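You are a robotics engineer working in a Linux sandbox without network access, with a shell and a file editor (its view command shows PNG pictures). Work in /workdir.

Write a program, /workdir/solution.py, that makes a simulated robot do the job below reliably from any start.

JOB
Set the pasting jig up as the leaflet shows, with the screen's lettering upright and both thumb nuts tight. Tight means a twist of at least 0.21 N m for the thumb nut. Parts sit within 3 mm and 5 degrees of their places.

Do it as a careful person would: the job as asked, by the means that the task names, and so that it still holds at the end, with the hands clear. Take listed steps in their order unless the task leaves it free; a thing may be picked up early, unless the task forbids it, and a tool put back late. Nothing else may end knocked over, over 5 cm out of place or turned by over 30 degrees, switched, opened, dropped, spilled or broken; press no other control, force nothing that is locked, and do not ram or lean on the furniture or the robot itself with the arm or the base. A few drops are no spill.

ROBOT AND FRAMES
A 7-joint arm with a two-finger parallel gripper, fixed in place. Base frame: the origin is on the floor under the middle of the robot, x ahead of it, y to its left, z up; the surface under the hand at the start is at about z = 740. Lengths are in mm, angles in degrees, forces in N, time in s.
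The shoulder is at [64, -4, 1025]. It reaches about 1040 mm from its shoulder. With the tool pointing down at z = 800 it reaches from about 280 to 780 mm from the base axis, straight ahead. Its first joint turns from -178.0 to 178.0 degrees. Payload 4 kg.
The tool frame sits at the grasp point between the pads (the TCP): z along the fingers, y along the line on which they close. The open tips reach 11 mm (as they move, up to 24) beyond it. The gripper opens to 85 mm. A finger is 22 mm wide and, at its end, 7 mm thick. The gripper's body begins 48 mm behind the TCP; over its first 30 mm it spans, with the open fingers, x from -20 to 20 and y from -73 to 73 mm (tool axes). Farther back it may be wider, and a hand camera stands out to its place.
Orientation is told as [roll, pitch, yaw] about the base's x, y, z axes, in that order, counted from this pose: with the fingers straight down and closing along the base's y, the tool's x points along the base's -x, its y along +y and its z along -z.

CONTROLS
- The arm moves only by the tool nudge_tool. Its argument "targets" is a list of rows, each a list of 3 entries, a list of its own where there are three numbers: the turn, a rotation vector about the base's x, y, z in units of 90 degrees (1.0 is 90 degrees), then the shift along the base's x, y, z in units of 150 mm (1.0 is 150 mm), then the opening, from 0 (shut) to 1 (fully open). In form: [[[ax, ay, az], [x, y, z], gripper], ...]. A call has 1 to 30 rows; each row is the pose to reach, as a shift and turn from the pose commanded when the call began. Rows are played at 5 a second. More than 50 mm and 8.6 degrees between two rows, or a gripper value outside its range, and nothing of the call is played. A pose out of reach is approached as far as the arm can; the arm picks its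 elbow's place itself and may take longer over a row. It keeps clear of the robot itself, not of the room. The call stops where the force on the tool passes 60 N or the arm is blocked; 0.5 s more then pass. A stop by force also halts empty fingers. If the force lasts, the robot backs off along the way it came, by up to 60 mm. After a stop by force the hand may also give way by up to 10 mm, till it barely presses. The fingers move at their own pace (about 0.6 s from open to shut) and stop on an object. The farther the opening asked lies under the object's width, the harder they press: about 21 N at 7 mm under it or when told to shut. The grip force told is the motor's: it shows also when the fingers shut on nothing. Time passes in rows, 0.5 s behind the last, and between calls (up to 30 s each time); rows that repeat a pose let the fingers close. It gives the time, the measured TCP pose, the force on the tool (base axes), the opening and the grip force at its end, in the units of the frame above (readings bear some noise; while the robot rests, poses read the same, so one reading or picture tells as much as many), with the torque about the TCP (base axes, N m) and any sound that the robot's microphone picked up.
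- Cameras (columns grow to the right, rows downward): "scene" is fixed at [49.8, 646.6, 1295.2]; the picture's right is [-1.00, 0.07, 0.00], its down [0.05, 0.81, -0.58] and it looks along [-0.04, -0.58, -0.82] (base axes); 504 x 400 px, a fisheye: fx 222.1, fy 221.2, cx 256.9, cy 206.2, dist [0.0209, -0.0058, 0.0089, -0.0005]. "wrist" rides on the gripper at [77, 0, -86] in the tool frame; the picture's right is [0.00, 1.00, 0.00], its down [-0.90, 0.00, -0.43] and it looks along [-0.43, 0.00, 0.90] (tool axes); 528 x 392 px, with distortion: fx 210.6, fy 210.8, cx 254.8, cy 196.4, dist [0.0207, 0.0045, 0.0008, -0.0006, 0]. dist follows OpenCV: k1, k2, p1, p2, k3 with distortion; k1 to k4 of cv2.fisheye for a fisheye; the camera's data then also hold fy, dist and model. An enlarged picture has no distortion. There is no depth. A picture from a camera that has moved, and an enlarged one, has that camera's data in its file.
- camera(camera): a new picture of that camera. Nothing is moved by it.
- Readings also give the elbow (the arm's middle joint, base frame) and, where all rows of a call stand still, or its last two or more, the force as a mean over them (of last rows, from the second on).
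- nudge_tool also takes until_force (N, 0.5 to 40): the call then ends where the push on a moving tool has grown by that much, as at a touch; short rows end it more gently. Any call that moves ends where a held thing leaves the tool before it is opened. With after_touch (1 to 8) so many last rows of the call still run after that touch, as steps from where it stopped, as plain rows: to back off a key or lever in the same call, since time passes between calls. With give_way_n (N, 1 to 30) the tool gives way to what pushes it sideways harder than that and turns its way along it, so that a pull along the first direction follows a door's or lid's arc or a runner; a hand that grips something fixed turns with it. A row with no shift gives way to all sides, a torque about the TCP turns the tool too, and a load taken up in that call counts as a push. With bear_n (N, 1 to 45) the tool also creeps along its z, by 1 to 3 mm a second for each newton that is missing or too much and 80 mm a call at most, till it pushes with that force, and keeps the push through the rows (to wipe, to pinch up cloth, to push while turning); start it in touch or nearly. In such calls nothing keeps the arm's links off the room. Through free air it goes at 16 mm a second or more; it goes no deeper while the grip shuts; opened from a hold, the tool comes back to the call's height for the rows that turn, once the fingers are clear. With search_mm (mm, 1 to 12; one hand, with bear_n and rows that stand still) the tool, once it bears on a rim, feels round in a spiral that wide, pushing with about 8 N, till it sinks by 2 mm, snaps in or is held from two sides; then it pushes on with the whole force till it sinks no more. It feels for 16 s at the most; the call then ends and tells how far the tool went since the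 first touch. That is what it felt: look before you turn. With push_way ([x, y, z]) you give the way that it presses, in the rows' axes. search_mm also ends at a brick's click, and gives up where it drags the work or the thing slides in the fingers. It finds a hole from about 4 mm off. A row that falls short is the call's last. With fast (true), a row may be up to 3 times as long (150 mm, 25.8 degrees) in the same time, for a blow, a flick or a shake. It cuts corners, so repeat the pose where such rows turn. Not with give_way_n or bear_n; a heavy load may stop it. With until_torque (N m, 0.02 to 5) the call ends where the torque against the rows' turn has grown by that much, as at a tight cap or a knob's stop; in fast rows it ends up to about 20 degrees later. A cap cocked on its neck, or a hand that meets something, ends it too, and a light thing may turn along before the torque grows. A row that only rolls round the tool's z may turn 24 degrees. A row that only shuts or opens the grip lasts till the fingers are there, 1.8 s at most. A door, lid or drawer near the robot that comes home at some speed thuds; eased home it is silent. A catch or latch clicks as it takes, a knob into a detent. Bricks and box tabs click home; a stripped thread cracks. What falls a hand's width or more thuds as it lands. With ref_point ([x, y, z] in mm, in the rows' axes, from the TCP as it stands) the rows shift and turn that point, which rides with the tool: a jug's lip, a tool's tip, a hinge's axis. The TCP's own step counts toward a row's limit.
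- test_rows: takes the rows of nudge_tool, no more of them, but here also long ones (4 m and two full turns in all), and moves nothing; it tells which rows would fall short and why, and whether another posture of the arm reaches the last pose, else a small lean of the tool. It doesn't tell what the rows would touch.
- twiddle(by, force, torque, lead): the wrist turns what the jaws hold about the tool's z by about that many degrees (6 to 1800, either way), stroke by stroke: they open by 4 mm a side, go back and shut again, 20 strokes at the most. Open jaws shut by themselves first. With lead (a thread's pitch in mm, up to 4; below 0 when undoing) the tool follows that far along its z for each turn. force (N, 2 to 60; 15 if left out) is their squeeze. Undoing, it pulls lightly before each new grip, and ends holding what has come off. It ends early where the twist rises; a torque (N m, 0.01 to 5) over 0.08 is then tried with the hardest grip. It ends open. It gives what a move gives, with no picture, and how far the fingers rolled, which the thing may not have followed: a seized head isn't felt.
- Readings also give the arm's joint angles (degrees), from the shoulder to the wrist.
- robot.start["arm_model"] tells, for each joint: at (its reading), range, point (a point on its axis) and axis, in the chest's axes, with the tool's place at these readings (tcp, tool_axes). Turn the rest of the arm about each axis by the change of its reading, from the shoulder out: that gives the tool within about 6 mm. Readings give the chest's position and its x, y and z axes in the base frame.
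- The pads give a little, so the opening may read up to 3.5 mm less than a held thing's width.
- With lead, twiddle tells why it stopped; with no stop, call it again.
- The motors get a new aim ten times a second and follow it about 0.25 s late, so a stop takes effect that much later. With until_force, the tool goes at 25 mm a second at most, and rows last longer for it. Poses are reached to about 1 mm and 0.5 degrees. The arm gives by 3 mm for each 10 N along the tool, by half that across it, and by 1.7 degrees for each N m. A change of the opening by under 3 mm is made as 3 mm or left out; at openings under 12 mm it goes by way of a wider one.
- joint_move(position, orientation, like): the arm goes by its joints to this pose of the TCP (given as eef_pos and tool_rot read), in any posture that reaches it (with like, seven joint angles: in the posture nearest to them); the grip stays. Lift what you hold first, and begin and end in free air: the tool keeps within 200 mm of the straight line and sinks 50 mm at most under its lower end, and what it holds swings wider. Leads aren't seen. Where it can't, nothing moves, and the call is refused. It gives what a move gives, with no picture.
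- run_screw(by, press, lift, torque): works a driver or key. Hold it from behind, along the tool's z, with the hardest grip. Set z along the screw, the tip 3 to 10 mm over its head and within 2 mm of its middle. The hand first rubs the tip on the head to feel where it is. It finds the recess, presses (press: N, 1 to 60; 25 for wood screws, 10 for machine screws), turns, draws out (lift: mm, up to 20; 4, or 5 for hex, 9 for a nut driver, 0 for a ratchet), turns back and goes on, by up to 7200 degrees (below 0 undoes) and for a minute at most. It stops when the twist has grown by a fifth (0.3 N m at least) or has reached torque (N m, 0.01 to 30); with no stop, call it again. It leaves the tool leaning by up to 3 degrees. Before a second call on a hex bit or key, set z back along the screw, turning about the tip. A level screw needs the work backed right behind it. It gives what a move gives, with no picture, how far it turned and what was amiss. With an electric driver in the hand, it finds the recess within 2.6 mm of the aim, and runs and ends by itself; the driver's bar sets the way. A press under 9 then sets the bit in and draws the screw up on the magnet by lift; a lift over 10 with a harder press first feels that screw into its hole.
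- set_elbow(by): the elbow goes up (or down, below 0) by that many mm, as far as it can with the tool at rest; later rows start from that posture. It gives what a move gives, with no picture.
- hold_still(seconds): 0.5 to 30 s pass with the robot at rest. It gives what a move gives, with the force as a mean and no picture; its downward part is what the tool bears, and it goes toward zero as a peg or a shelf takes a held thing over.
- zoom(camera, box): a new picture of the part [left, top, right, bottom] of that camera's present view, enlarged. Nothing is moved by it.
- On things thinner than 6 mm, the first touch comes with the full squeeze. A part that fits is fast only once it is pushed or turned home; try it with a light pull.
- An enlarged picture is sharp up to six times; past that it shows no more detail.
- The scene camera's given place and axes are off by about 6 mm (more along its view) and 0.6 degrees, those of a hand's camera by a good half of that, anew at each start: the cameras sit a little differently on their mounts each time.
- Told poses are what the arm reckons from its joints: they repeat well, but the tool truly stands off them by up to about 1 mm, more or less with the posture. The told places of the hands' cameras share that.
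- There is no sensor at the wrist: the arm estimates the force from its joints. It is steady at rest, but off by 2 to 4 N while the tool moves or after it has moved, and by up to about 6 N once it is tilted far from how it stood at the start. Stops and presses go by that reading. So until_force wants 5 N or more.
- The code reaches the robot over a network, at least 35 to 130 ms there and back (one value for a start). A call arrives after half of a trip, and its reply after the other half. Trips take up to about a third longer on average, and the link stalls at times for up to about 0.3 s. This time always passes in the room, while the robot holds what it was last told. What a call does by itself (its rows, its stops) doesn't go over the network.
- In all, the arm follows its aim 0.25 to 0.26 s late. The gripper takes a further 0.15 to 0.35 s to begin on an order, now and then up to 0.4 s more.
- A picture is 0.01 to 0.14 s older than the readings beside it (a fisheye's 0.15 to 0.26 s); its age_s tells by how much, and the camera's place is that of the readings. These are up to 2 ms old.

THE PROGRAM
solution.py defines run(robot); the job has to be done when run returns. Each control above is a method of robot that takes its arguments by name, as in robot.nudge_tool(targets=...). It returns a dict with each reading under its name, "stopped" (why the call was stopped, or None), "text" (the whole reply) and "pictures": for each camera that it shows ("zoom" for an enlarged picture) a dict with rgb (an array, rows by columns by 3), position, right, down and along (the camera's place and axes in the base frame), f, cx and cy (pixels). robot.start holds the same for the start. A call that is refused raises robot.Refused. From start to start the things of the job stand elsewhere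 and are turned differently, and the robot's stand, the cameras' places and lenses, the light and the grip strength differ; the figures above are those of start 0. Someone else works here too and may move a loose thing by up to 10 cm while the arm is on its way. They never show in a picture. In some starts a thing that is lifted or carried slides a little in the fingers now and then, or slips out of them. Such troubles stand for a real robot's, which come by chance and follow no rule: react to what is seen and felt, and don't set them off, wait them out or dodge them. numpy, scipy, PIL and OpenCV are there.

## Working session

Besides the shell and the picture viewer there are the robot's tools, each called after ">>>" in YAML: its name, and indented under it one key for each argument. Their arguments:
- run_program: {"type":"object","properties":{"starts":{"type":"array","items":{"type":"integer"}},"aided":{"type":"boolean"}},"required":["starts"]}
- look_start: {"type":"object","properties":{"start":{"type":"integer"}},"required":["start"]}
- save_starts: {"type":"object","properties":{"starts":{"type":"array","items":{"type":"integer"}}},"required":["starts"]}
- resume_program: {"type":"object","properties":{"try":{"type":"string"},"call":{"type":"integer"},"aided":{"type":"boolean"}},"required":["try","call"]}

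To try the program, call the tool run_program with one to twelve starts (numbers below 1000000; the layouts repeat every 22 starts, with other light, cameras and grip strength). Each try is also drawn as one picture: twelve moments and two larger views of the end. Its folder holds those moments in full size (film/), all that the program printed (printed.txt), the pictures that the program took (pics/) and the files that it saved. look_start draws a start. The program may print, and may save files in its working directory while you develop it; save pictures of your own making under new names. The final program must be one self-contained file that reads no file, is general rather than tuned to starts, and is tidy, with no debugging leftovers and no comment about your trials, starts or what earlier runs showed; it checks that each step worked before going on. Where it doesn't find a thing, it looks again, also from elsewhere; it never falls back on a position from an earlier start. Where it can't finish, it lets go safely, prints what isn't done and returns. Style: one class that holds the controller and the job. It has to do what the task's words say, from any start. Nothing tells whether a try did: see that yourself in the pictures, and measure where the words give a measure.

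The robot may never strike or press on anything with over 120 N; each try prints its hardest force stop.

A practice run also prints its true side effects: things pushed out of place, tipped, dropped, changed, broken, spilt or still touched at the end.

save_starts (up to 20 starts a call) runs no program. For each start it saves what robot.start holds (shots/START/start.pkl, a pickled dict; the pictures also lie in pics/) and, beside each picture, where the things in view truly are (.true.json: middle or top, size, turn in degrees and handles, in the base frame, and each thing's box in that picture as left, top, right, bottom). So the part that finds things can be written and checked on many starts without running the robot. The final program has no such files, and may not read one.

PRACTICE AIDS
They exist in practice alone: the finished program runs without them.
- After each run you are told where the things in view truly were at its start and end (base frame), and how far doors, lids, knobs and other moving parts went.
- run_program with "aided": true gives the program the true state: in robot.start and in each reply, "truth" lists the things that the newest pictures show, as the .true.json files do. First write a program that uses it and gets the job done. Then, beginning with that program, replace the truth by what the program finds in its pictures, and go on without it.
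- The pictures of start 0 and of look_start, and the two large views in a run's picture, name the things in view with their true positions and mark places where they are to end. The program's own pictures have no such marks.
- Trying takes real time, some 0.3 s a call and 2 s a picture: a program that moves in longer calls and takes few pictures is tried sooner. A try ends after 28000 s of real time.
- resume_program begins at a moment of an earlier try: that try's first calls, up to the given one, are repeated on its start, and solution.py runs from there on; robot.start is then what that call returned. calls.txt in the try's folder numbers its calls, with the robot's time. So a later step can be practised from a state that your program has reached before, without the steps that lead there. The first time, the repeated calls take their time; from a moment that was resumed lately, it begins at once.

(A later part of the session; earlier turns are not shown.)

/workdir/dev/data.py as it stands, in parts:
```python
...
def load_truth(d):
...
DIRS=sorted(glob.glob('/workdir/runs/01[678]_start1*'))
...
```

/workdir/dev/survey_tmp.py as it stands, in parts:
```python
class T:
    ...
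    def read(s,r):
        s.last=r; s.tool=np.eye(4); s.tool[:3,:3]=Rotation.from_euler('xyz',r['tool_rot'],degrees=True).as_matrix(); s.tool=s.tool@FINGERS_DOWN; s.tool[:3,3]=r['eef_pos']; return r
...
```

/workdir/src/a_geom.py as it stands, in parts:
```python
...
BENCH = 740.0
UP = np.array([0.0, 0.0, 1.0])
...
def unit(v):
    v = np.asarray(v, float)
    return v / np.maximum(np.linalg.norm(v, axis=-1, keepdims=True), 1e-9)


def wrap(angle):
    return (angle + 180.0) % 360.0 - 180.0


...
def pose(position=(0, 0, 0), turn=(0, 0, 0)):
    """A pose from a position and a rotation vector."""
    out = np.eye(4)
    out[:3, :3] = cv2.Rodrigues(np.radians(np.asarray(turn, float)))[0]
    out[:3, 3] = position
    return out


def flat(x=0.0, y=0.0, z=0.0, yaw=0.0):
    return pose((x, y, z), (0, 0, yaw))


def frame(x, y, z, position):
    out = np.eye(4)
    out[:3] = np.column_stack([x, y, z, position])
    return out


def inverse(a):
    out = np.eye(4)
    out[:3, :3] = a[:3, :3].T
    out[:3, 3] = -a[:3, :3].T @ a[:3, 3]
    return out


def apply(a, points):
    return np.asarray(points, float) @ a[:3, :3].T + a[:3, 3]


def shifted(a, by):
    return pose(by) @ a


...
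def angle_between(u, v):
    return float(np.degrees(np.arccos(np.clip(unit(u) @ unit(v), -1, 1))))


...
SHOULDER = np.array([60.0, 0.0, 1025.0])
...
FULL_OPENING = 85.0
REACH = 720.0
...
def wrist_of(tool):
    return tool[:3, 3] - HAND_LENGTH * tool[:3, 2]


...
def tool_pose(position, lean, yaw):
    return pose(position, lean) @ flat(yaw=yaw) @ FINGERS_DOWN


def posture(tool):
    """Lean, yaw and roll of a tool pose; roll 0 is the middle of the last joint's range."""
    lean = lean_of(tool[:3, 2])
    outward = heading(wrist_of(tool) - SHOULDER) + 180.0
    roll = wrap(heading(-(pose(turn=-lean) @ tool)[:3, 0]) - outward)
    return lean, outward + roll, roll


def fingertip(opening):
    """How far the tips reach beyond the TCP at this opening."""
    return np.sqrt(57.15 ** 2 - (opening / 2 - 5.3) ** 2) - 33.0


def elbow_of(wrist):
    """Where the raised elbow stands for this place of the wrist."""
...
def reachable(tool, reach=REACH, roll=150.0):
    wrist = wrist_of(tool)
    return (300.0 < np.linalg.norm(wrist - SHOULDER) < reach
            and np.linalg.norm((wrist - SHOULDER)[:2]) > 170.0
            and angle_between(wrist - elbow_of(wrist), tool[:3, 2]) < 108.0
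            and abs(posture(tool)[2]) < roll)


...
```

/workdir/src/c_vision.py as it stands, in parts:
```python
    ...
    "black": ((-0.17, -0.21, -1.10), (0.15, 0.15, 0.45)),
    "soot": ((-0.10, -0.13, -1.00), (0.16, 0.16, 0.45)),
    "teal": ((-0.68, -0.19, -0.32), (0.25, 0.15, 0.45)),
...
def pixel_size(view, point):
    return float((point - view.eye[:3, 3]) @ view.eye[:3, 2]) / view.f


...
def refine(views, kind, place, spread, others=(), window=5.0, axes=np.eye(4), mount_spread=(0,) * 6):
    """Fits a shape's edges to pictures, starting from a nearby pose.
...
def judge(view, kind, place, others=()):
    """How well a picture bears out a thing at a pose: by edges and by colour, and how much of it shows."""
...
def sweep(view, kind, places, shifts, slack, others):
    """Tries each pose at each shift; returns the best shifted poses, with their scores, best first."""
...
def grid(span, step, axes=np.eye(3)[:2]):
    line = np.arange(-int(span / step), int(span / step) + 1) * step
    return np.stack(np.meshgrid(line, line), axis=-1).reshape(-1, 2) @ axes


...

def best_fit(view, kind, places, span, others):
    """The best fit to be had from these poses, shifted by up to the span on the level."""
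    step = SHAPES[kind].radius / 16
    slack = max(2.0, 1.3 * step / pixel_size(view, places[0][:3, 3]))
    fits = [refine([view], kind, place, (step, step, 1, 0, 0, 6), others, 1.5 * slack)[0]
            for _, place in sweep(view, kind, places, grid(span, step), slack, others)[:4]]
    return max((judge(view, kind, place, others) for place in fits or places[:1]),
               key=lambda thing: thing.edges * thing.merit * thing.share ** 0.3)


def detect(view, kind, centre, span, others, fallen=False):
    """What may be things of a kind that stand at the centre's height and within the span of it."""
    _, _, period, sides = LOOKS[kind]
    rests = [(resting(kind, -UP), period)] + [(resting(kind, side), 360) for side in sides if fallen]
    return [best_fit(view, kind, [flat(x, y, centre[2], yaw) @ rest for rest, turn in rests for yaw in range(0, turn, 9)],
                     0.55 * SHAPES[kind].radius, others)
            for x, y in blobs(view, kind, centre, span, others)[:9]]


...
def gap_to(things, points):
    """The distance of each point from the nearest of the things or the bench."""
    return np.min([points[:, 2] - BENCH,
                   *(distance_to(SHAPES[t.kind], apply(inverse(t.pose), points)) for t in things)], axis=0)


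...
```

View /workdir/view/t.png

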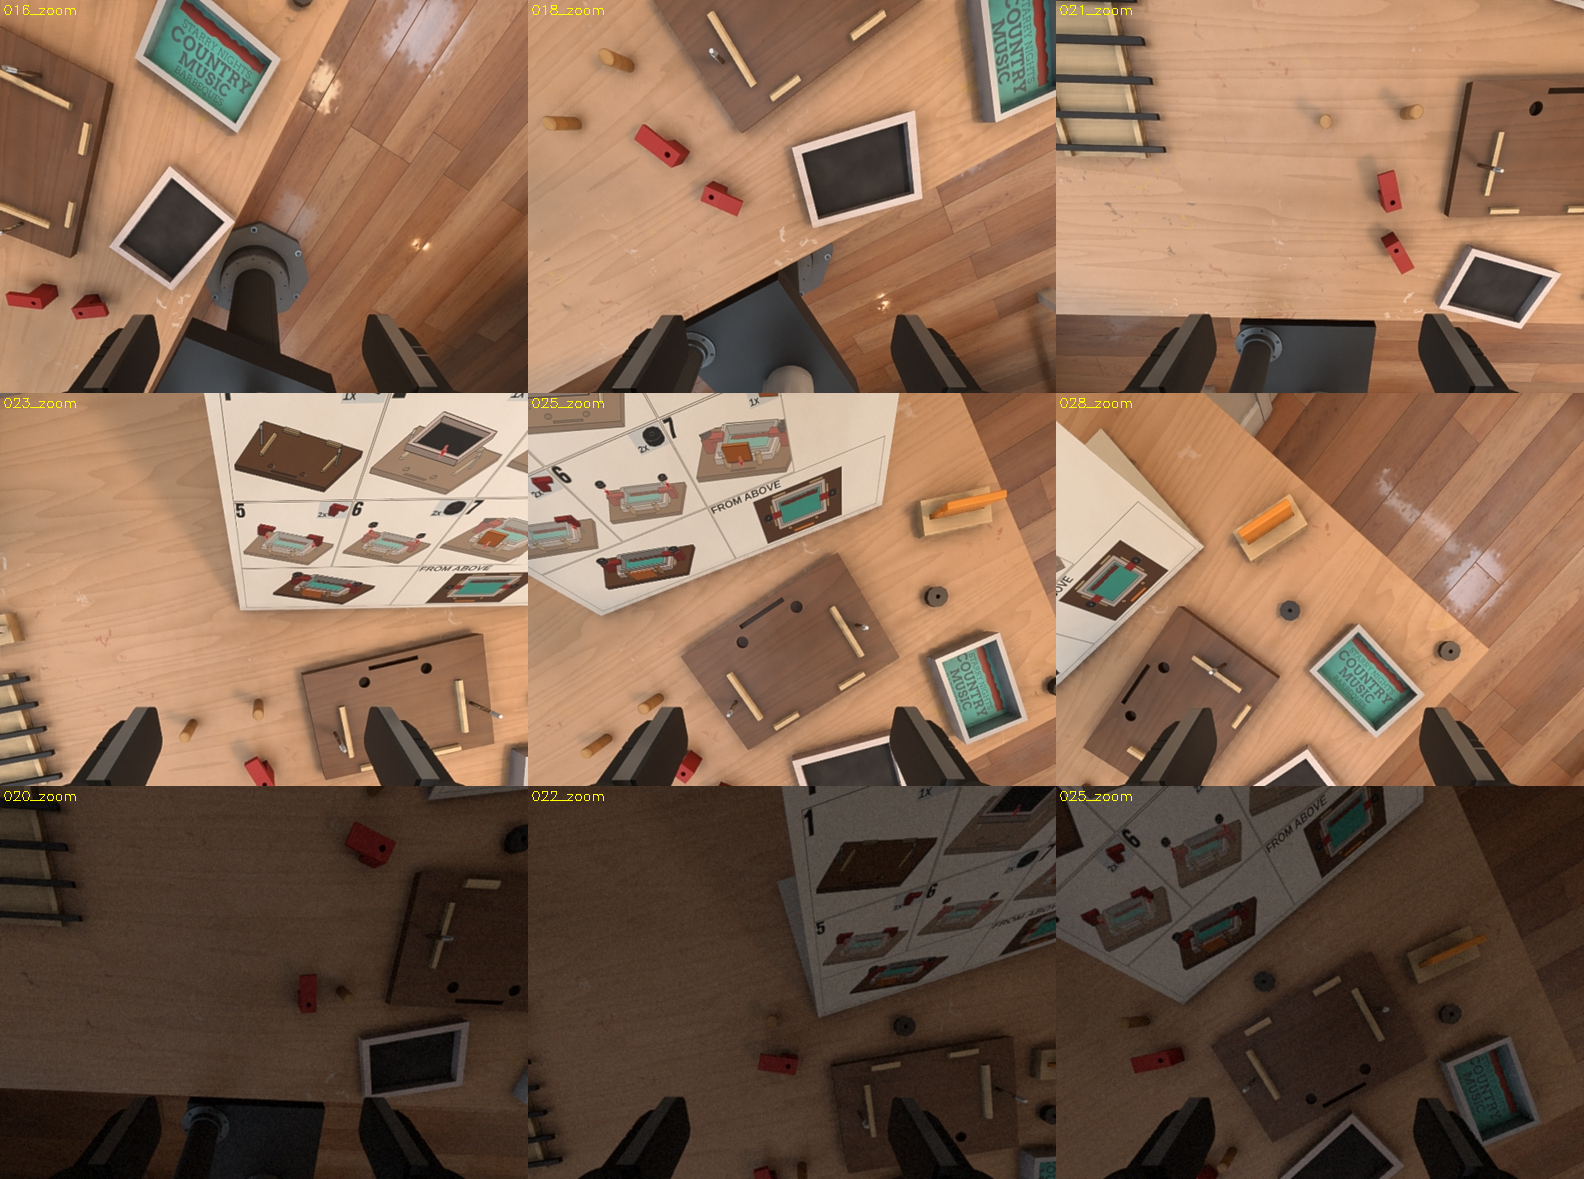

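```bash
cd /workdir && python - <<'EOF'
s=open('/workdir/src/c_vision.py').read()
s=s.replace('"soot": ((-0.10, -0.13, -1.00), (0.16, 0.16, 0.45))','"soot": ((-0.10, -0.13, -0.90), (0.16, 0.16, 0.55))').replace("others)[:9]]","others)[:12]]")
a=s.index("def best_fit("); b=s.index("def detect(")
s=s[:a]+'''def best_fit(view, kind, places, span, others, spread=None, axes=np.eye(4), plane=(0, 1)):
    """The best fit to be had from these poses, shifted by up to the span in a plane of the axes."""
    step = min(SHAPES[kind].radius / 16, span / 4)
    slack = max(2.0, 1.3 * step / pixel_size(view, apply(places[0], SHAPES[kind].centre)))
    shifts = grid(span, step, axes[:3, plane].T)
    starts = [places[0]] + [place for _, place in sweep(view, kind, places, shifts, slack, others)[:4]]
    fits = [refine([view], kind, place, spread or (step, step, 1, 0, 0, 6), others, 1.5 * slack, axes)[0]
            for place in starts]
    return max((judge(view, kind, place, others) for place in fits),
               key=lambda thing: thing.edges * thing.merit * thing.share ** 0.3)


'''+s[b:]
open('/workdir/src/c_vision.py','w').write(s)
EOF
cat > src/d_plan.py <<'EOF'


# ---------------------------------------------------------------------------- planning

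def round_grips(z, width, period):
    return [((0, 0, z), flat(yaw=yaw)[:3, 0], width, 0) for yaw in range(0, 180, period)]


def wall_grips(x, y, z, wall):
    return [((side * x, 0, z), (1, 0, 0), wall, 12) for side in (1, -1)] + \
           [((0, side * y, z), (0, 1, 0), wall, 0) for side in (1, -1)]


# A point that the pads must cover, the line on which they close, the width there, and a penalty.
GRIPS = {
    "chalkboard": wall_grips(75, 52.5, 15, 10),
    "screen": wall_grips(65.8, 43.3, 23.5, 7),
    "peg": round_grips(44, 16, 15) + [((0, 0, 34), (0, 1, 0), 16, 0)],
    "clamp": [((0, 0, 32), (0, 1, 0), 22, 0), ((14.35, 0, 37), (1, 0, 0), 52.7, 25),
              ((0, 0, 18), (1, 0, 0), 24, 20), ((0, 0, 21), (0, 0, 1), 42, 20)],
    "nut": round_grips(9, 28, 36) + [((0, 0, 8), (0, 0, 1), 16, 20)],
    "squeegee": [((0, 0, 50), (0, 1, 0), 9, 0), ((0, 0, 50), (1, 0, 0), 70, 25)],
}
CARRY_HEIGHT = BENCH + 90.0
STAND_OFF = 45.0


@functools.lru_cache(maxsize=None)
def hand_balls(opening):
    """Fingers, gripper, camera and wrist as points with radii, in tool axes."""
    tip, half = fingertip(opening), opening / 2
    side = [(x, half + out * (7 + back / 5), tip - back, 0)
            for x in np.linspace(-11, 11, 5) for out in (0, 0.5, 1) for back in (0, 5, 10, 16, 24, 32, 40)]
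    side += [(x, half + out, z, 14) for x in (-6, 6) for out, z in ((14, tip - 52), (20, -66))] + [(0, 28, -72, 24)]
    core = [(0, 0, -70, 22), (0, 0, -105, 38), (0, 0, -140, 38), (82, 0, -97, 32)]
    core += [(0, 0, z, 47) for z in (-190, -230, -270, -310)]
    return np.vstack([side, np.multiply(side, [1, -1, 1, 1]), core])


def clearance(tool, opening, things):
    """The least room between hand or forearm and the bench or any of the things."""
    balls, wrist = hand_balls(round(opening)), wrist_of(tool)
    forearm = wrist + np.outer([0.3, 0.6], elbow_of(wrist) - wrist)
    room = gap_to(things, np.vstack([apply(tool, balls[:, :3]), forearm]))
    return float((room - [*balls[:, 3], 55, 55]).min())


def backed(tool, by):
    return tool @ pose((0, 0, -by))


def lifted(tool, opening, load=None):
    """The pose straight above in which hand and load, given by its corners, pass over all parts."""
    balls = hand_balls(round(opening))
    lowest = (apply(tool, balls[:, :3])[:, 2] - balls[:, 3]).min()
    if load is not None:
        lowest = min(lowest, apply(tool, load)[:, 2].min())
    return shifted(tool, UP * max(0.0, CARRY_HEIGHT - lowest))


def between(a, b, step, turn=8.0):
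    """Poses from a to b, rolling the way that keeps the last joint in its range."""
    (lean_a, yaw_a, roll_a), (lean_b, yaw_b, roll_b) = posture(a), posture(b)
    yaw_b = yaw_a + roll_b - roll_a + wrap(yaw_b - roll_b - yaw_a + roll_a)
    shift = b[:3, 3] - a[:3, 3]
    count = 1 + int(max(np.linalg.norm(shift) / step, (abs(yaw_b - yaw_a) + np.linalg.norm(lean_b - lean_a)) / turn))
    return [tool_pose(a[:3, 3] + shift * t, lean_a + (lean_b - lean_a) * t, yaw_a + (yaw_b - yaw_a) * t)
            for t in np.arange(1, count + 1) / count]


def route(start, goal, opening, things, load=None):
    """Poses that lead up, across and down, drawn in toward the robot where something is in the way."""
    choices = []
    for inward, rise in ((0, 0), (70, 0), (150, 0), (70, 100), (150, 200), (250, 100)):
        ends = [lifted(end, opening, load) for end in (start, goal)]
        stops = [shifted(end, unit((SHOULDER - end[:3, 3]) * [1, 1, 0]) * inward + UP * rise) for end in ends]
        stops = [start, ends[0], *stops, ends[1], goal]
        legs = [between(a, b, 40.0) if np.abs(a - b).max() > 1e-3 else [] for a, b in zip(stops, stops[1:])]
        across = sum(legs[1:4], [])
        room = min([clearance(p, opening, things) for p in across] + [12.0])
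        if load is not None:
            room = min([gap_to(things, apply(p, load)).min() + 4 for p in across] + [room])
        choices.append((room - 8 * (not all(reachable(p, REACH + 10, 178) for p in across)), sum(legs, [])))
        if choices[-1][0] >= 12:
            break
    return max(choices, key=lambda choice: choice[0])[1]


def strain(tool):
    """A penalty for tilt, roll and stretch; infinite out of reach."""
    tilt = angle_between(tool[:3, 2], -UP)
    if tilt > 76 or not reachable(tool, REACH + 7):
        return np.inf
    stretch = np.linalg.norm(wrist_of(tool) - SHOULDER)
    return 0.5 * tilt + max(0, abs(posture(tool)[2]) - 60) ** 2 / 250 + max(0, stretch - 680) ** 2 / 70


def alike(kind, place):
    """The poses, turned about its own z, in which a thing is just the same."""
    return [place @ flat(yaw=yaw) for yaw in range(0, 360, max(15, LOOKS[kind][2]))]


def plan_grasp(thing, goals, others, straight=False):
    """The least strained way to take a thing and set it down in one of the goal poses, or None.

    With straight, the tool has to lie along the thing's axis.
    """
    shape, kind = SHAPES[thing.kind], thing.kind
    starts = [thing.pose]
    if kind in ("peg", "nut"):
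        starts.append(thing.pose @ pose((0, 0, 2 * shape.centre[2]), (0, 180, 0)))
    options = []
    for start, (point, axis, width, penalty), flip in itertools.product(starts, GRIPS[kind], (1, -1)):
        closing = flip * np.array(axis, float)
        ahead = -UP if abs(closing[2]) < 0.5 else np.array([1.0, 0.0, 0.0])
        for swing in [0] if straight else range(0, 360, 5):
            grip = frame(np.cross(closing, ahead), closing, ahead, point) @ pose(turn=(0, swing, 0))
            tool = grip @ pose((0, 0, 6 - fingertip(width)))
            cost = penalty + strain(start @ tool)
            if np.isfinite(cost) and not (straight and abs(closing[2]) > 0.5):
                options += [(cost + strain(goal @ tool), start, goal, grip, width) for goal in goals]
    best = None
    for cost, start, goal, grip, width in sorted(options, key=lambda option: option[0])[:600]:
        if not np.isfinite(cost) or (best and cost > best.cost):
            break
        for sink, aside, gap in itertools.product((12, 9, 6.5, 5, 3.5), [0] if straight else (0, 6, -6), (7, 4)):
            total = cost + 12 - sink + abs(aside) + 2 * (7 - gap)
            if best and total >= best.cost:
                continue
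            tool, opening = grip @ pose((aside, 0, sink - fingertip(width))), min(width + 2 * gap, FULL_OPENING)
            load = apply(inverse(tool), shape.corners)
            room = min(grasp_room(kind, place, tool, width, opening, others) for place in (start, goal))
            total += 3 * max(0.0, 4 - room)
            if room > 1.2 and (not best or total < best.cost) and all(
                    reachable(p, REACH + 8, 160) for place in (start, goal)
                    for p in (place @ tool, lifted(place @ tool, width, load), backed(place @ tool, STAND_OFF))):
                best = Record(cost=total, thing=thing, turned=inverse(thing.pose) @ start, tool=tool, goal=goal,
                              width=width, opening=opening)
    return best


def grasp_room(kind, place, tool, width, opening, others):
    """The least room that the hand has while it comes to a thing, shuts and lifts."""
    itself, at = Record(kind=kind, pose=place), place @ tool
    room = min(clearance(at, width, others), clearance(at @ pose((0, 0, fingertip(width) - fingertip(opening))),
                                                       opening, [*others, itself]))
    for back in (15, 30, STAND_OFF):
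        if room > 1.2:
            room = min(room, clearance(backed(at, back), opening, [*others, itself]),
                       clearance(shifted(at, UP * 1.5 * back), width, others))
    return room
EOF
cat > dev/t8.py <<'EOF'
exec(open('/workdir/dev/data.py').read())
SEATS=[("chalkboard",flat(0,12,20)),("peg",flat(*HOLE,5)),("peg",flat(-HOLE[0],HOLE[1],5)),("screen",flat(0,12,24)),("clamp",flat(*STUD,20,180)),("clamp",flat(-STUD[0],12,20)),("nut",flat(*STUD,62)),("nut",flat(-STUD[0],12,62)),("squeegee",flat(0,SLOT_Y,5))]
for d in DIRS[int(sys.argv[1])::2]:
    th=[Record(kind=k,pose=T,done=False) for k,T in load_truth(d)]; J=[t.pose for t in th if t.kind=='jig'][0]; msg=''; t0=time.time()
    spot=[t.pose[:3,3].copy() for t in th if t.kind=='chalkboard'][0]
    for kind,seat in SEATS:
        ps=[plan_grasp(t,alike(kind,J@seat),[o for o in th if o is not t],kind=='nut') for t in th if t.kind==kind and not t.done]
        ps=[p for p in ps if p]
        if ps:
            p=min(ps,key=lambda p:p.cost); t=p.thing; A=t.pose@p.turned@p.tool; B=p.goal@p.tool
            msg+=' %s:%d(w%d t%d r%d/%d)'%(kind[:3],p.cost,p.width,angle_between(A[:3,2],-UP),posture(A)[2],posture(B)[2])
        else:
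            t=[t for t in th if t.kind==kind and not t.done][0]
            p=plan_grasp(t,[flat(*spot,y) for y in range(0,360,30)],[o for o in th if o is not t])
            msg+=' %s:NONE[%s]'%(kind[:3],p and '%d t%d'%(p.cost,angle_between((t.pose@p.turned@p.tool)[:3,2],-UP)))
        t.done=True; t.pose=J@seat
    print(int(d[-3:])%22,round(time.time()-t0),msg,flush=True)
EOF
export OMP_NUM_THREADS=1; (timeout 550 python dev/t8.py 0 >/tmp/a.txt &  timeout 550 python dev/t8.py 1 ; wait; cat /tmp/a.txt)
```

```text
13 19  cha:5(w10 t0 r-66/-60) peg:6(w16 t0 r-49/20) peg:7(w16 t0 r-62/27) scr:20(w7 t0 r-15/115) cla:9(w22 t0 r-25/107) cla:39(w22 t9 r-44/128) nut:24(w28 t0 r46/17) nut:NONE[19 t9] squ:33(w9 t29 r-62/-79)
15 21  cha:5(w10 t0 r-64/-60) peg:6(w16 t0 r-54/34) peg:6(w16 t0 r26/26) scr:8(w7 t0 r-34/-60) cla:20(w22 t4 r-36/123) cla:0(w22 t0 r-13/-71) nut:13(w28 t0 r-24/-37) nut:7(w28 t0 r-32/-53) squ:37(w9 t34 r-18/-77)
17 18  cha:5(w10 t0 r-56/-56) peg:6(w16 t0 r-57/38) peg:14(w16 t4 r-5/16) scr:8(w7 t0 r-7/-56) cla:12(w22 t9 r-43/-55) cla:11(w22 t0 r37/113) nut:NONE[13 t4] nut:NONE[79 t54] squ:25(w9 t25 r-43/-66)
19 10  cha:6(w10 t0 r47/73) peg:16(w16 t4 r4/-28) peg:25(w16 t19 r-3/-26) scr:11(w7 t0 r-85/74) cla:2(w22 t0 r-15/85) cla:10(w22 t0 r-91/66) nut:7(w28 t0 r16/-4) nut:7(w28 t0 r-35/-59) squ:0(w9 t0 r-67/72)
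21 15  cha:8(w10 t0 r64/-88) peg:10(w16 t0 r-67/6) peg:12(w16 t4 r-6/-19) scr:11(w7 t0 r-49/-88) cla:1(w22 t0 r-3/-78) cla:4(w22 t0 r-83/81) nut:7(w28 t0 r-35/11) nut:7(w28 t0 r-3/-44) squ:3(w9 t0 r-36/-88)
1 21  cha:5(w10 t0 r-58/-56) peg:6(w16 t0 r-35/38) peg:6(w16 t0 r-37/30) scr:8(w7 t0 r9/-56) cla:0(w22 t0 r36/-51) cla:10(w22 t0 r38/111) nut:15(w28 t0 r-29/-33) nut:NONE[27 t14] squ:20(w9 t19 r-38/-65)
3 20  cha:5(w10 t0 r-52/-62) peg:6(w16 t0 r-55/18) peg:6(w16 t0 r-35/26) scr:20(w7 t0 r-35/113) cla:0(w22 t0 r-5/-74) cla:0(w22 t0 r1/-56) nut:7(w28 t0 r-20/15) nut:NONE[19 t9] squ:21(w9 t19 r-54/-77)
5 26  cha:5(w10 t0 r-62/-62) peg:6(w16 t0 r-49/31) peg:6(w16 t0 r-23/24) scr:8(w7 t0 r-69/-62) cla:18(w22 t14 r-46/-63) cla:0(w22 t0 r-15/-72) nut:NONE[7 t0] nut:NONE[18 t4] squ:31(w9 t29 r-34/-75)
7 24  cha:5(w10 t0 r-67/-60) peg:6(w16 t0 r11/34) peg:6(w16 t0 r28/26) scr:21(w7 t0 r-15/115) cla:20(w22 t4 r-43/123) cla:0(w22 t0 r-14/-71) nut:13(w28 t0 r-52/-37) nut:NONE[23 t9] squ:30(w9 t29 r-21/-74)
9 30  cha:5(w10 t0 r-57/-54) peg:6(w16 t0 r-56/26) peg:6(w16 t0 r11/32) scr:8(w7 t0 r52/-54) cla:0(w22 t0 r30/-65) cla:0(w22 t0 r50/-49) nut:8(w28 t0 r54/24) nut:NONE[16 t4] squ:62(w70 t29 r32/36)
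11 18  cha:5(w10 t0 r-57/-58) peg:6(w16 t0 r-31/41) peg:16(w16 t9 r-1/37) scr:8(w7 t0 r-42/-58) cla:1(w22 t0 r-12/-49) cla:18(w22 t0 r-45/115) nut:9(w28 t0 r51/40) nut:13(w28 t0 r41/-46) squ:20(w9 t19 r-36/-61)
12 20  cha:5(w10 t0 r-43/-48) peg:6(w16 t0 r-23/53) peg:6(w16 t0 r-9/47) scr:23(w7 t0 r-86/49) cla:16(w22 t9 r-52/-35) cla:0(w22 t0 r-18/-53) nut:7(w28 t0 r39/-56) nut:NONE[24 t9] squ:26(w9 t24 r-21/-50)
14 29  cha:5(w10 t0 r-58/-58) peg:6(w16 t0 r-17/41) peg:6(w16 t0 r-13/33) scr:8(w7 t0 r-31/-58) cla:1(w22 t0 r13/-49) cla:12(w22 t0 r-56/115) nut:9(w28 t0 r-44/-31) nut:NONE[15 t4] squ:37(w9 t34 r-59/-69)
16 25  cha:5(w10 t0 r-51/-49) peg:6(w16 t0 r-57/44) peg:6(w16 t0 r37/38) scr:8(w7 t0 r-40/-50) cla:15(w22 t9 r96/-49) cla:13(w22 t9 r-11/-65) nut:NONE[7 t0] nut:NONE[40 t24] squ:25(w9 t25 r-46/-59)
18 21  cha:5(w10 t0 r-37/-48) peg:6(w16 t0 r10/53) peg:6(w16 t0 r-7/47) scr:8(w7 t0 r-59/-41) cla:0(w22 t0 r-73/-38) cla:5(w22 t0 r-96/-53) nut:7(w28 t0 r52/-56) nut:NONE[19 t4] squ:25(w9 t24 r-21/-50)
20 19  cha:5(w10 t0 r-34/-57) peg:6(w16 t0 r-25/37) peg:6(w16 t0 r18/29) scr:20(w7 t0 r-35/34) cla:6(w22 t0 r-99/-52) cla:0(w22 t0 r12/-69) nut:7(w28 t0 r-33/-34) nut:8(w28 t0 r-37/20) squ:18(w9 t14 r-58/-63)
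0 22  cha:8(w10 t0 r88/-62) peg:6(w16 t0 r-30/37) peg:6(w16 t0 r55/29) scr:20(w7 t0 r-31/34) cla:1(w22 t0 r-80/-52) cla:0(w22 t0 r6/-69) nut:7(w28 t0 r44/37) nut:7(w28 t0 r3/-51) squ:20(w9 t19 r-42/-66)
2 21  cha:5(w10 t0 r43/70) peg:6(w16 t0 r2/-15) peg:6(w16 t0 r-9/-24) scr:8(w7 t0 r3/70) cla:6(w22 t0 r41/-98) cla:59(w22 t9 r39/-120) nut:7(w28 t0 r4/-8) nut:9(w28 t0 r-39/-26) squ:2(w9 t0 r-84/69)
4 28  cha:5(w10 t0 r-45/-49) peg:6(w16 t0 r48/44) peg:6(w16 t0 r57/38) scr:10(w7 t0 r-10/-50) cla:10(w22 t9 r-39/-49) cla:2(w22 t0 r83/-60) nut:NONE[7 t0] nut:NONE[71 t45] squ:25(w9 t25 r-45/-59)
6 23  cha:5(w10 t0 r-60/-58) peg:6(w16 t0 r-28/35) peg:6(w16 t0 r-37/28) scr:24(w7 t4 r57/-61) cla:27(w22 t25 r0/-63) cla:10(w22 t0 r60/111) nut:NONE[46 t29] nut:7(w28 t0 r-29/-50) squ:113(w70 t65 r56/54)
8 23  cha:6(w10 t0 r-74/-66) peg:6(w16 t0 r13/28) peg:6(w16 t0 r-11/20) scr:19(w7 t0 r-14/113) cla:10(w22 t9 r-6/-64) cla:8(w22 t0 r75/103) nut:26(w28 t0 r-24/-42) nut:10(w28 t0 r-41/-58) squ:16(w9 t14 r-42/-73)
10 24  cha:5(w10 t0 r-54/-60) peg:6(w16 t0 r-25/34) peg:6(w16 t0 r-45/26) scr:21(w7 t0 r-16/115) cla:20(w22 t4 r88/-56) cla:0(w22 t0 r-11/-71) nut:13(w28 t0 r27/34) nut:NONE[40 t25] squ:10(w9 t9 r-49/-63)
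```

```bash
cd /workdir && ls -la . src dev && cat src/a_geom.py src/b_shapes.py
```

```text
.:
total 44
drwxr-xr-x  9 agent agent 4096 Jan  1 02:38 .
drwxr-xr-x 22 root  root  4096 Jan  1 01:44 ..
drwxr-xr-x  2 agent agent 4096 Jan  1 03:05 dev
drwxr-xr-x  2 agent agent 4096 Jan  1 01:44 pics
drwxr-xr-x 38 agent agent 4096 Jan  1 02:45 runs
drwxr-xr-x 28 agent agent 4096 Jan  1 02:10 shots
-rw-r--r--  1 agent agent 6556 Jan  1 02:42 solution.py
drwxr-xr-x  2 agent agent 4096 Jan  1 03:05 src
drwxr-xr-x  3 agent agent 4096 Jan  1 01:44 start0
drwxr-xr-x  2 agent agent 4096 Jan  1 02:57 view

dev:
total 92
drwxr-xr-x 2 agent agent 4096 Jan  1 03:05 .
drwxr-xr-x 9 agent agent 4096 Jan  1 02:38 ..
-rw-r--r-- 1 agent agent 5282 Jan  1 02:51 cal.pkl
-rw-r--r-- 1 agent agent 2364 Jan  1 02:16 cal21.pkl
-rw-r--r-- 1 agent agent 3107 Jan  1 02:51 data.py
-rw-r--r-- 1 agent agent 4168 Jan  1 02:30 lib0.py
-rw-r--r-- 1 agent agent 1224 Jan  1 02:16 m1.py
-rw-r--r-- 1 agent agent 2236 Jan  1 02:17 m2.py
-rw-r--r-- 1 agent agent 3156 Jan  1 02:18 m3.py
-rw-r--r-- 1 agent agent 4224 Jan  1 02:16 meas.py
-rw-r--r-- 1 agent agent 2476 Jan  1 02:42 survey_tmp.py
-rw-r--r-- 1 agent agent  457 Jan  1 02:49 t1.py
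-rw-r--r-- 1 agent agent 1110 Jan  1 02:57 t2.py
-rw-r--r-- 1 agent agent  837 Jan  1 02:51 t3.py
-rw-r--r-- 1 agent agent  841 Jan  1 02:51 t4.py
-rw-r--r-- 1 agent agent 2162 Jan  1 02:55 t5.py
-rw-r--r-- 1 agent agent  231 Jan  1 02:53 t6.py
-rw-r--r-- 1 agent agent 1203 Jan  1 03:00 t7.py
-rw-r--r-- 1 agent agent 1359 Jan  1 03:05 t8.py
-rw-r--r-- 1 agent agent  453 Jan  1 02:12 tile.py

src:
total 48
drwxr-xr-x 2 agent agent  4096 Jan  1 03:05 .
drwxr-xr-x 9 agent agent  4096 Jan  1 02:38 ..
-rw-r--r-- 1 agent agent  4178 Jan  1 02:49 a_geom.py
-rw-r--r-- 1 agent agent  7142 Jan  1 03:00 b_shapes.py
-rw-r--r-- 1 agent agent 16016 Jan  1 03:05 c_vision.py
-rw-r--r-- 1 agent agent  7740 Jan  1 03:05 d_plan.py
"""Sets the pasting jig up as its leaflet shows.

Order of work: chalkboard, stop pegs, screen, toe clamps, thumb nuts, squeegee.
Every part is found by fitting a solid model of it to pictures of the wrist camera.
Lengths are in mm, angles in degrees, poses are 4 x 4 matrices in the base frame.
"""
import functools
import itertools
from types import SimpleNamespace as Record

import cv2
import numpy as np
from scipy.spatial import ConvexHull
from scipy.spatial.transform import Rotation

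BENCH = 740.0
UP = np.array([0.0, 0.0, 1.0])


# ---------------------------------------------------------------------------- geometry

def unit(v):
    v = np.asarray(v, float)
    return v / np.maximum(np.linalg.norm(v, axis=-1, keepdims=True), 1e-9)


def wrap(angle):
    return (angle + 180.0) % 360.0 - 180.0


def heading(v):
    return np.degrees(np.arctan2(v[1], v[0]))


def pose(position=(0, 0, 0), turn=(0, 0, 0)):
    """A pose from a position and a rotation vector."""
    out = np.eye(4)
    out[:3, :3] = cv2.Rodrigues(np.radians(np.asarray(turn, float)))[0]
    out[:3, 3] = position
    return out


def flat(x=0.0, y=0.0, z=0.0, yaw=0.0):
    return pose((x, y, z), (0, 0, yaw))


def frame(x, y, z, position):
    out = np.eye(4)
    out[:3] = np.column_stack([x, y, z, position])
    return out


def inverse(a):
    out = np.eye(4)
    out[:3, :3] = a[:3, :3].T
    out[:3, 3] = -a[:3, :3].T @ a[:3, 3]
    return out


def apply(a, points):
    return np.asarray(points, float) @ a[:3, :3].T + a[:3, 3]


def shifted(a, by):
    return pose(by) @ a


def turn_between(a, b):
    """The rotation vector that turns pose a into pose b."""
    return Rotation.from_matrix(b[:3, :3] @ a[:3, :3].T).as_rotvec(degrees=True)


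def angle_between(u, v):
    return float(np.degrees(np.arccos(np.clip(unit(u) @ unit(v), -1, 1))))


# ---------------------------------------------------------------------------- the arm's build

SHOULDER = np.array([60.0, 0.0, 1025.0])
UPPER_ARM, FOREARM, HAND_LENGTH = 420.8, 314.4, 309.5
FINGERS_DOWN = np.diag([-1.0, 1.0, -1.0, 1.0])
FULL_OPENING = 85.0
REACH = 720.0
CAMERA = np.array([77.0, 0.0, -86.0])
SIGHT = unit([-0.09, 0.0, 1.0])


def wrist_of(tool):
    return tool[:3, 3] - HAND_LENGTH * tool[:3, 2]


def lean_of(direction):
    """The rotation vector that swings fingers pointing down to this direction."""
    return unit(np.cross(-UP, direction)) * angle_between(-UP, direction)


def tool_pose(position, lean, yaw):
    return pose(position, lean) @ flat(yaw=yaw) @ FINGERS_DOWN


def posture(tool):
    """Lean, yaw and roll of a tool pose; roll 0 is the middle of the last joint's range."""
    lean = lean_of(tool[:3, 2])
    outward = heading(wrist_of(tool) - SHOULDER) + 180.0
    roll = wrap(heading(-(pose(turn=-lean) @ tool)[:3, 0]) - outward)
    return lean, outward + roll, roll


def fingertip(opening):
    """How far the tips reach beyond the TCP at this opening."""
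    return np.sqrt(57.15 ** 2 - (opening / 2 - 5.3) ** 2) - 33.0


def elbow_of(wrist):
    """Where the raised elbow stands for this place of the wrist."""
    span = np.linalg.norm(wrist - SHOULDER)
    way = unit(wrist - SHOULDER)
    along = (span ** 2 + UPPER_ARM ** 2 - FOREARM ** 2) / (2 * span)
    rise = np.sqrt(max(UPPER_ARM ** 2 - along ** 2, 0.0))
    return SHOULDER + along * way + rise * unit(UP - way[2] * way)


def reachable(tool, reach=REACH, roll=150.0):
    wrist = wrist_of(tool)
    return (300.0 < np.linalg.norm(wrist - SHOULDER) < reach
            and np.linalg.norm((wrist - SHOULDER)[:2]) > 170.0
            and angle_between(wrist - elbow_of(wrist), tool[:3, 2]) < 108.0
            and abs(posture(tool)[2]) < roll)


def viewpoints(point, distance, roll=0.0):
    """Tool poses from which the wrist camera sees the point above the fingers, steepest first."""
    outward = unit((point - SHOULDER) * [1, 1, 0])
    for lean in (0, 8, -8, 16, -16, 24, 32, 40, 48, 56, 64):
        tool = tool_pose((0, 0, 0), np.cross(-UP, outward) * lean, heading(outward) + 180 + roll)
        tool[:3, 3] = point - tool[:3, :3] @ (CAMERA + SIGHT * distance)
        if reachable(tool, REACH - 20.0):
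            yield tool


# ---------------------------------------------------------------------------- solid models

def box(x, y, z):
    return np.array(list(itertools.product(x, y, z)), float)


def ring(radius, z, x=0.0, y=0.0, sides=32):
    turn = np.linspace(0, 2 * np.pi, sides, endpoint=False)
    return np.column_stack([x + radius * np.cos(turn), y + radius * np.sin(turn), np.full(sides, z)])


def outline(x, y, z):
    return np.array([[-x, y[0], z], [x, y[0], z], [x, y[1], z], [-x, y[1], z]], float)


def both_sides(corners, colour):
    return [(corners, colour), (corners * [-1, 1, 1], colour)]


def tray(outer, wall, height, floor, colour, floor_colour):
    (x, y), top = np.divide(outer, 2), (0, height)
    return [*both_sides(box((x - wall, x), (-y, y), top), colour),
            (box((-x, x), (y - wall, y), top), colour), (box((-x, x), (-y, wall - y), top), colour),
            (box((wall - x, x - wall), (wall - y, y - wall), (0, floor)), floor_colour)]


def bulk(solids):
    """Convex solids, each given by its corners, as planes for tests of distance and sight."""
    planes = [np.unique(ConvexHull(corners).equations.round(5), axis=0) for corners in solids]
    corners = np.vstack(solids)
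    centre = (corners.min(axis=0) + corners.max(axis=0)) / 2
    return Record(planes=np.vstack(planes), firsts=np.cumsum([0] + [len(p) for p in planes[:-1]]),
                  corners=corners, centre=centre, radius=np.linalg.norm(corners - centre, axis=1).max())


def distance_to(shape, points):
    """Distance of points from a shape, negative inside and a little short round its corners."""
    over = points @ shape.planes[:, :3].T + shape.planes[:, 3]
    return np.maximum.reduceat(over, shape.firsts, axis=1).min(axis=1)


def spaced(a, b, step):
    count = max(1, round(np.linalg.norm(b - a) / step))
    return a + (b - a) * (np.arange(count)[:, None] + 0.5) / count


def model(solids, openings=(), step=3.0):
    """A shape with samples of its edges (place, way, two normals) and of its coloured skin.

    Solids are pairs of corners and colour; openings are the outlines of holes.
    """
    shape = bulk([corners for corners, _ in solids])
    edges, skin = [], {}
    scatter = np.random.default_rng(0)
    for corners, colour in solids:
        hull = ConvexHull(corners)
        for i, facet in enumerate(hull.simplices):
            normal, (a, b, c) = hull.equations[i, :3], corners[facet]
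            area = np.linalg.norm(np.cross(b - a, c - a)) / 2
            points = scatter.dirichlet([1, 1, 1], int(area / step ** 2 + scatter.random())) @ [a, b, c]
            skin.setdefault(colour, []).extend(points[distance_to(shape, points + 0.2 * normal) > 0])
            for j in hull.neighbors[i]:
                other = hull.equations[j, :3]
                if j > i and normal @ other < 0.999 and colour != "paste":
                    a, b = corners[np.intersect1d(facet, hull.simplices[j])]
                    edges.extend([*p, *unit(b - a), *normal, *other] for p in spaced(a, b, step))
    edges = np.array(edges)
    point, way, first, second = np.split(edges, 4, axis=1)
    across = unit(second - first), unit(second + first)
    filled = sum(distance_to(shape, point + 0.1 * side * axis) < 0 for axis in across for side in (-1, 1))
    holes = [[*p, *unit(b - a), *UP, *-UP] for loop in openings
             for a, b in zip(loop, np.roll(loop, 1, axis=0)) for p in spaced(a, b, step)]
    shape.edges = np.vstack([edges[filled % 2 == 1], *holes])
    shape.skin = {colour: scatter.permutation(points) for colour, points in skin.items()}
    return shape


@functools.lru_cache(maxsize=None)
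def fingers(opening):
    """The fingers and palm in tool axes, as far as they hide things from the wrist camera."""
    tip, half = fingertip(opening), opening / 2
    pad = np.vstack([box((-11.5, 11.5), (half, half + 7.5), [tip]), box((-12, 12), (half, half + 15), [tip - 40])])
    link = np.vstack([box((-15, 15), (half + 6, half + 24), [tip - 36]),
                      box((-21, 21), (0.6 * half, half + 36), (-58, -80))])
    return bulk([pad, link, pad * [1, -1, 1], link * [1, -1, 1], box((-30, 30), (-45, 45), (-70, -140))])


def resting(kind, down):
    """The pose of a thing that lies over the origin with this direction of its own pointing down."""
    lean = lean_of(unit(down)) if down[2] < 1 else (180, 0, 0)
    place = pose(turn=np.negative(lean)) @ pose(-SHAPES[kind].centre)
    return shifted(place, -UP * apply(place, SHAPES[kind].corners)[:, 2].min())


STUD, HOLE, SLOT_Y, NEST_Y, PLATE = (101.65, 12.0), (45.1, -54.3), -73.15, 12.0, 20.0
SQUEEGEE = [(box((-35, 35), (-2.5, 2.5), (0, 45)), "orange"), (box((-35, 35), (-4.5, 4.5), (44, 56)), "orange")]
HOLDER, HOLDER_FLOOR = (box((-45, 45), (-22, 22), (0, 19)), "pale"), 5.0

SHAPES = {
    "jig": model(
        [(box((-130, 130), (-85, 85), (0, PLATE)), "brown"),
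         *both_sides(np.vstack([box((80.7, 88.9), (-28, 52), (PLATE, 25.5)),
                                box((83.2, 88.9), (-28, 52), [28])]), "pale"),
         *both_sides(np.vstack([box((35, 75.2), (70.2, 78.4), (PLATE, 25.5)),
                                box((35, 75.2), (72.7, 78.4), [28])]), "pale"),
         *both_sides(np.vstack([ring(2.8, PLATE, *STUD, 12), ring(3.0, 73, *STUD, 12),
                                ring(2.0, 74, *STUD, 12)]), "steel")],
        [ring(8.3, PLATE, *HOLE, 24), ring(8.3, PLATE, -HOLE[0], HOLE[1], 24),
         outline(35.8, (SLOT_Y - 3.3, SLOT_Y + 3.3), PLATE)], step=5.0),
    "chalkboard": model(tray((160, 115), 10, 20, 4, "white", "black"), step=5.0),
    "screen": model([*tray((138.6, 93.6), 7, 28, 2, "grey", "teal"),
                     (box((-52, 52), (27, 33), (1, 2.5)), "paste")], step=5.0),
    "peg": model([(np.vstack([ring(6.5, 0), ring(8, 1.5), ring(8, 48.5), ring(6.5, 50)]), "tan")], step=2.0),
    "clamp": model([(box((-12, 12), (-11, 11), (0, 42)), "red"), (box((-12, 40.7), (-11, 11), (32, 42)), "red")],
                   [ring(3.5, 42, sides=16), ring(3.5, 0, sides=16)], step=2.0),
    "nut": model([(np.vstack([ring(14.6, 0, sides=10), ring(14.6, 16, sides=10)]), "soot")],
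                 [ring(3.3, 16, sides=16), ring(3.3, 0, sides=16)], step=1.5),
    "squeegee": model(SQUEEGEE, step=2.5),
    "holder": model([HOLDER], step=4.0),
    "squeegee in its holder": model([HOLDER, *((c + UP * HOLDER_FLOOR, colour) for c, colour in SQUEEGEE)]),
    "leaflet": model([(np.vstack([box((-210, 210), (-95, 98), [0]), box((-210, 210), [52], [265])]), "white")],
                     step=14.0),
}

# For each kind: the colour that gives it away and the height at which that shows, the turn after
# which it looks the same when upright, and the other sides on which it can come to lie.
LOOKS = {
    "jig": ("brown", 20, 360, []),
    "chalkboard": ("black", 4, 180, []),
    "screen": ("teal", 2, 360, []),
    "peg": ("tan", 20, 1, [(1, 0, 0)]),
    "clamp": ("red", 25, 360, [(0, 1, 0), (0, -1, 0), (-1, 0, 0), (32, 0, -28.7), (0, 0, 1)]),
    "nut": ("soot", 10, 36, [(0, 1, 0)]),
    "squeegee": ("orange", 10, 180, [(0, 44, -2)]),
    "squeegee in its holder": ("orange", 40, 180, []),
}
```

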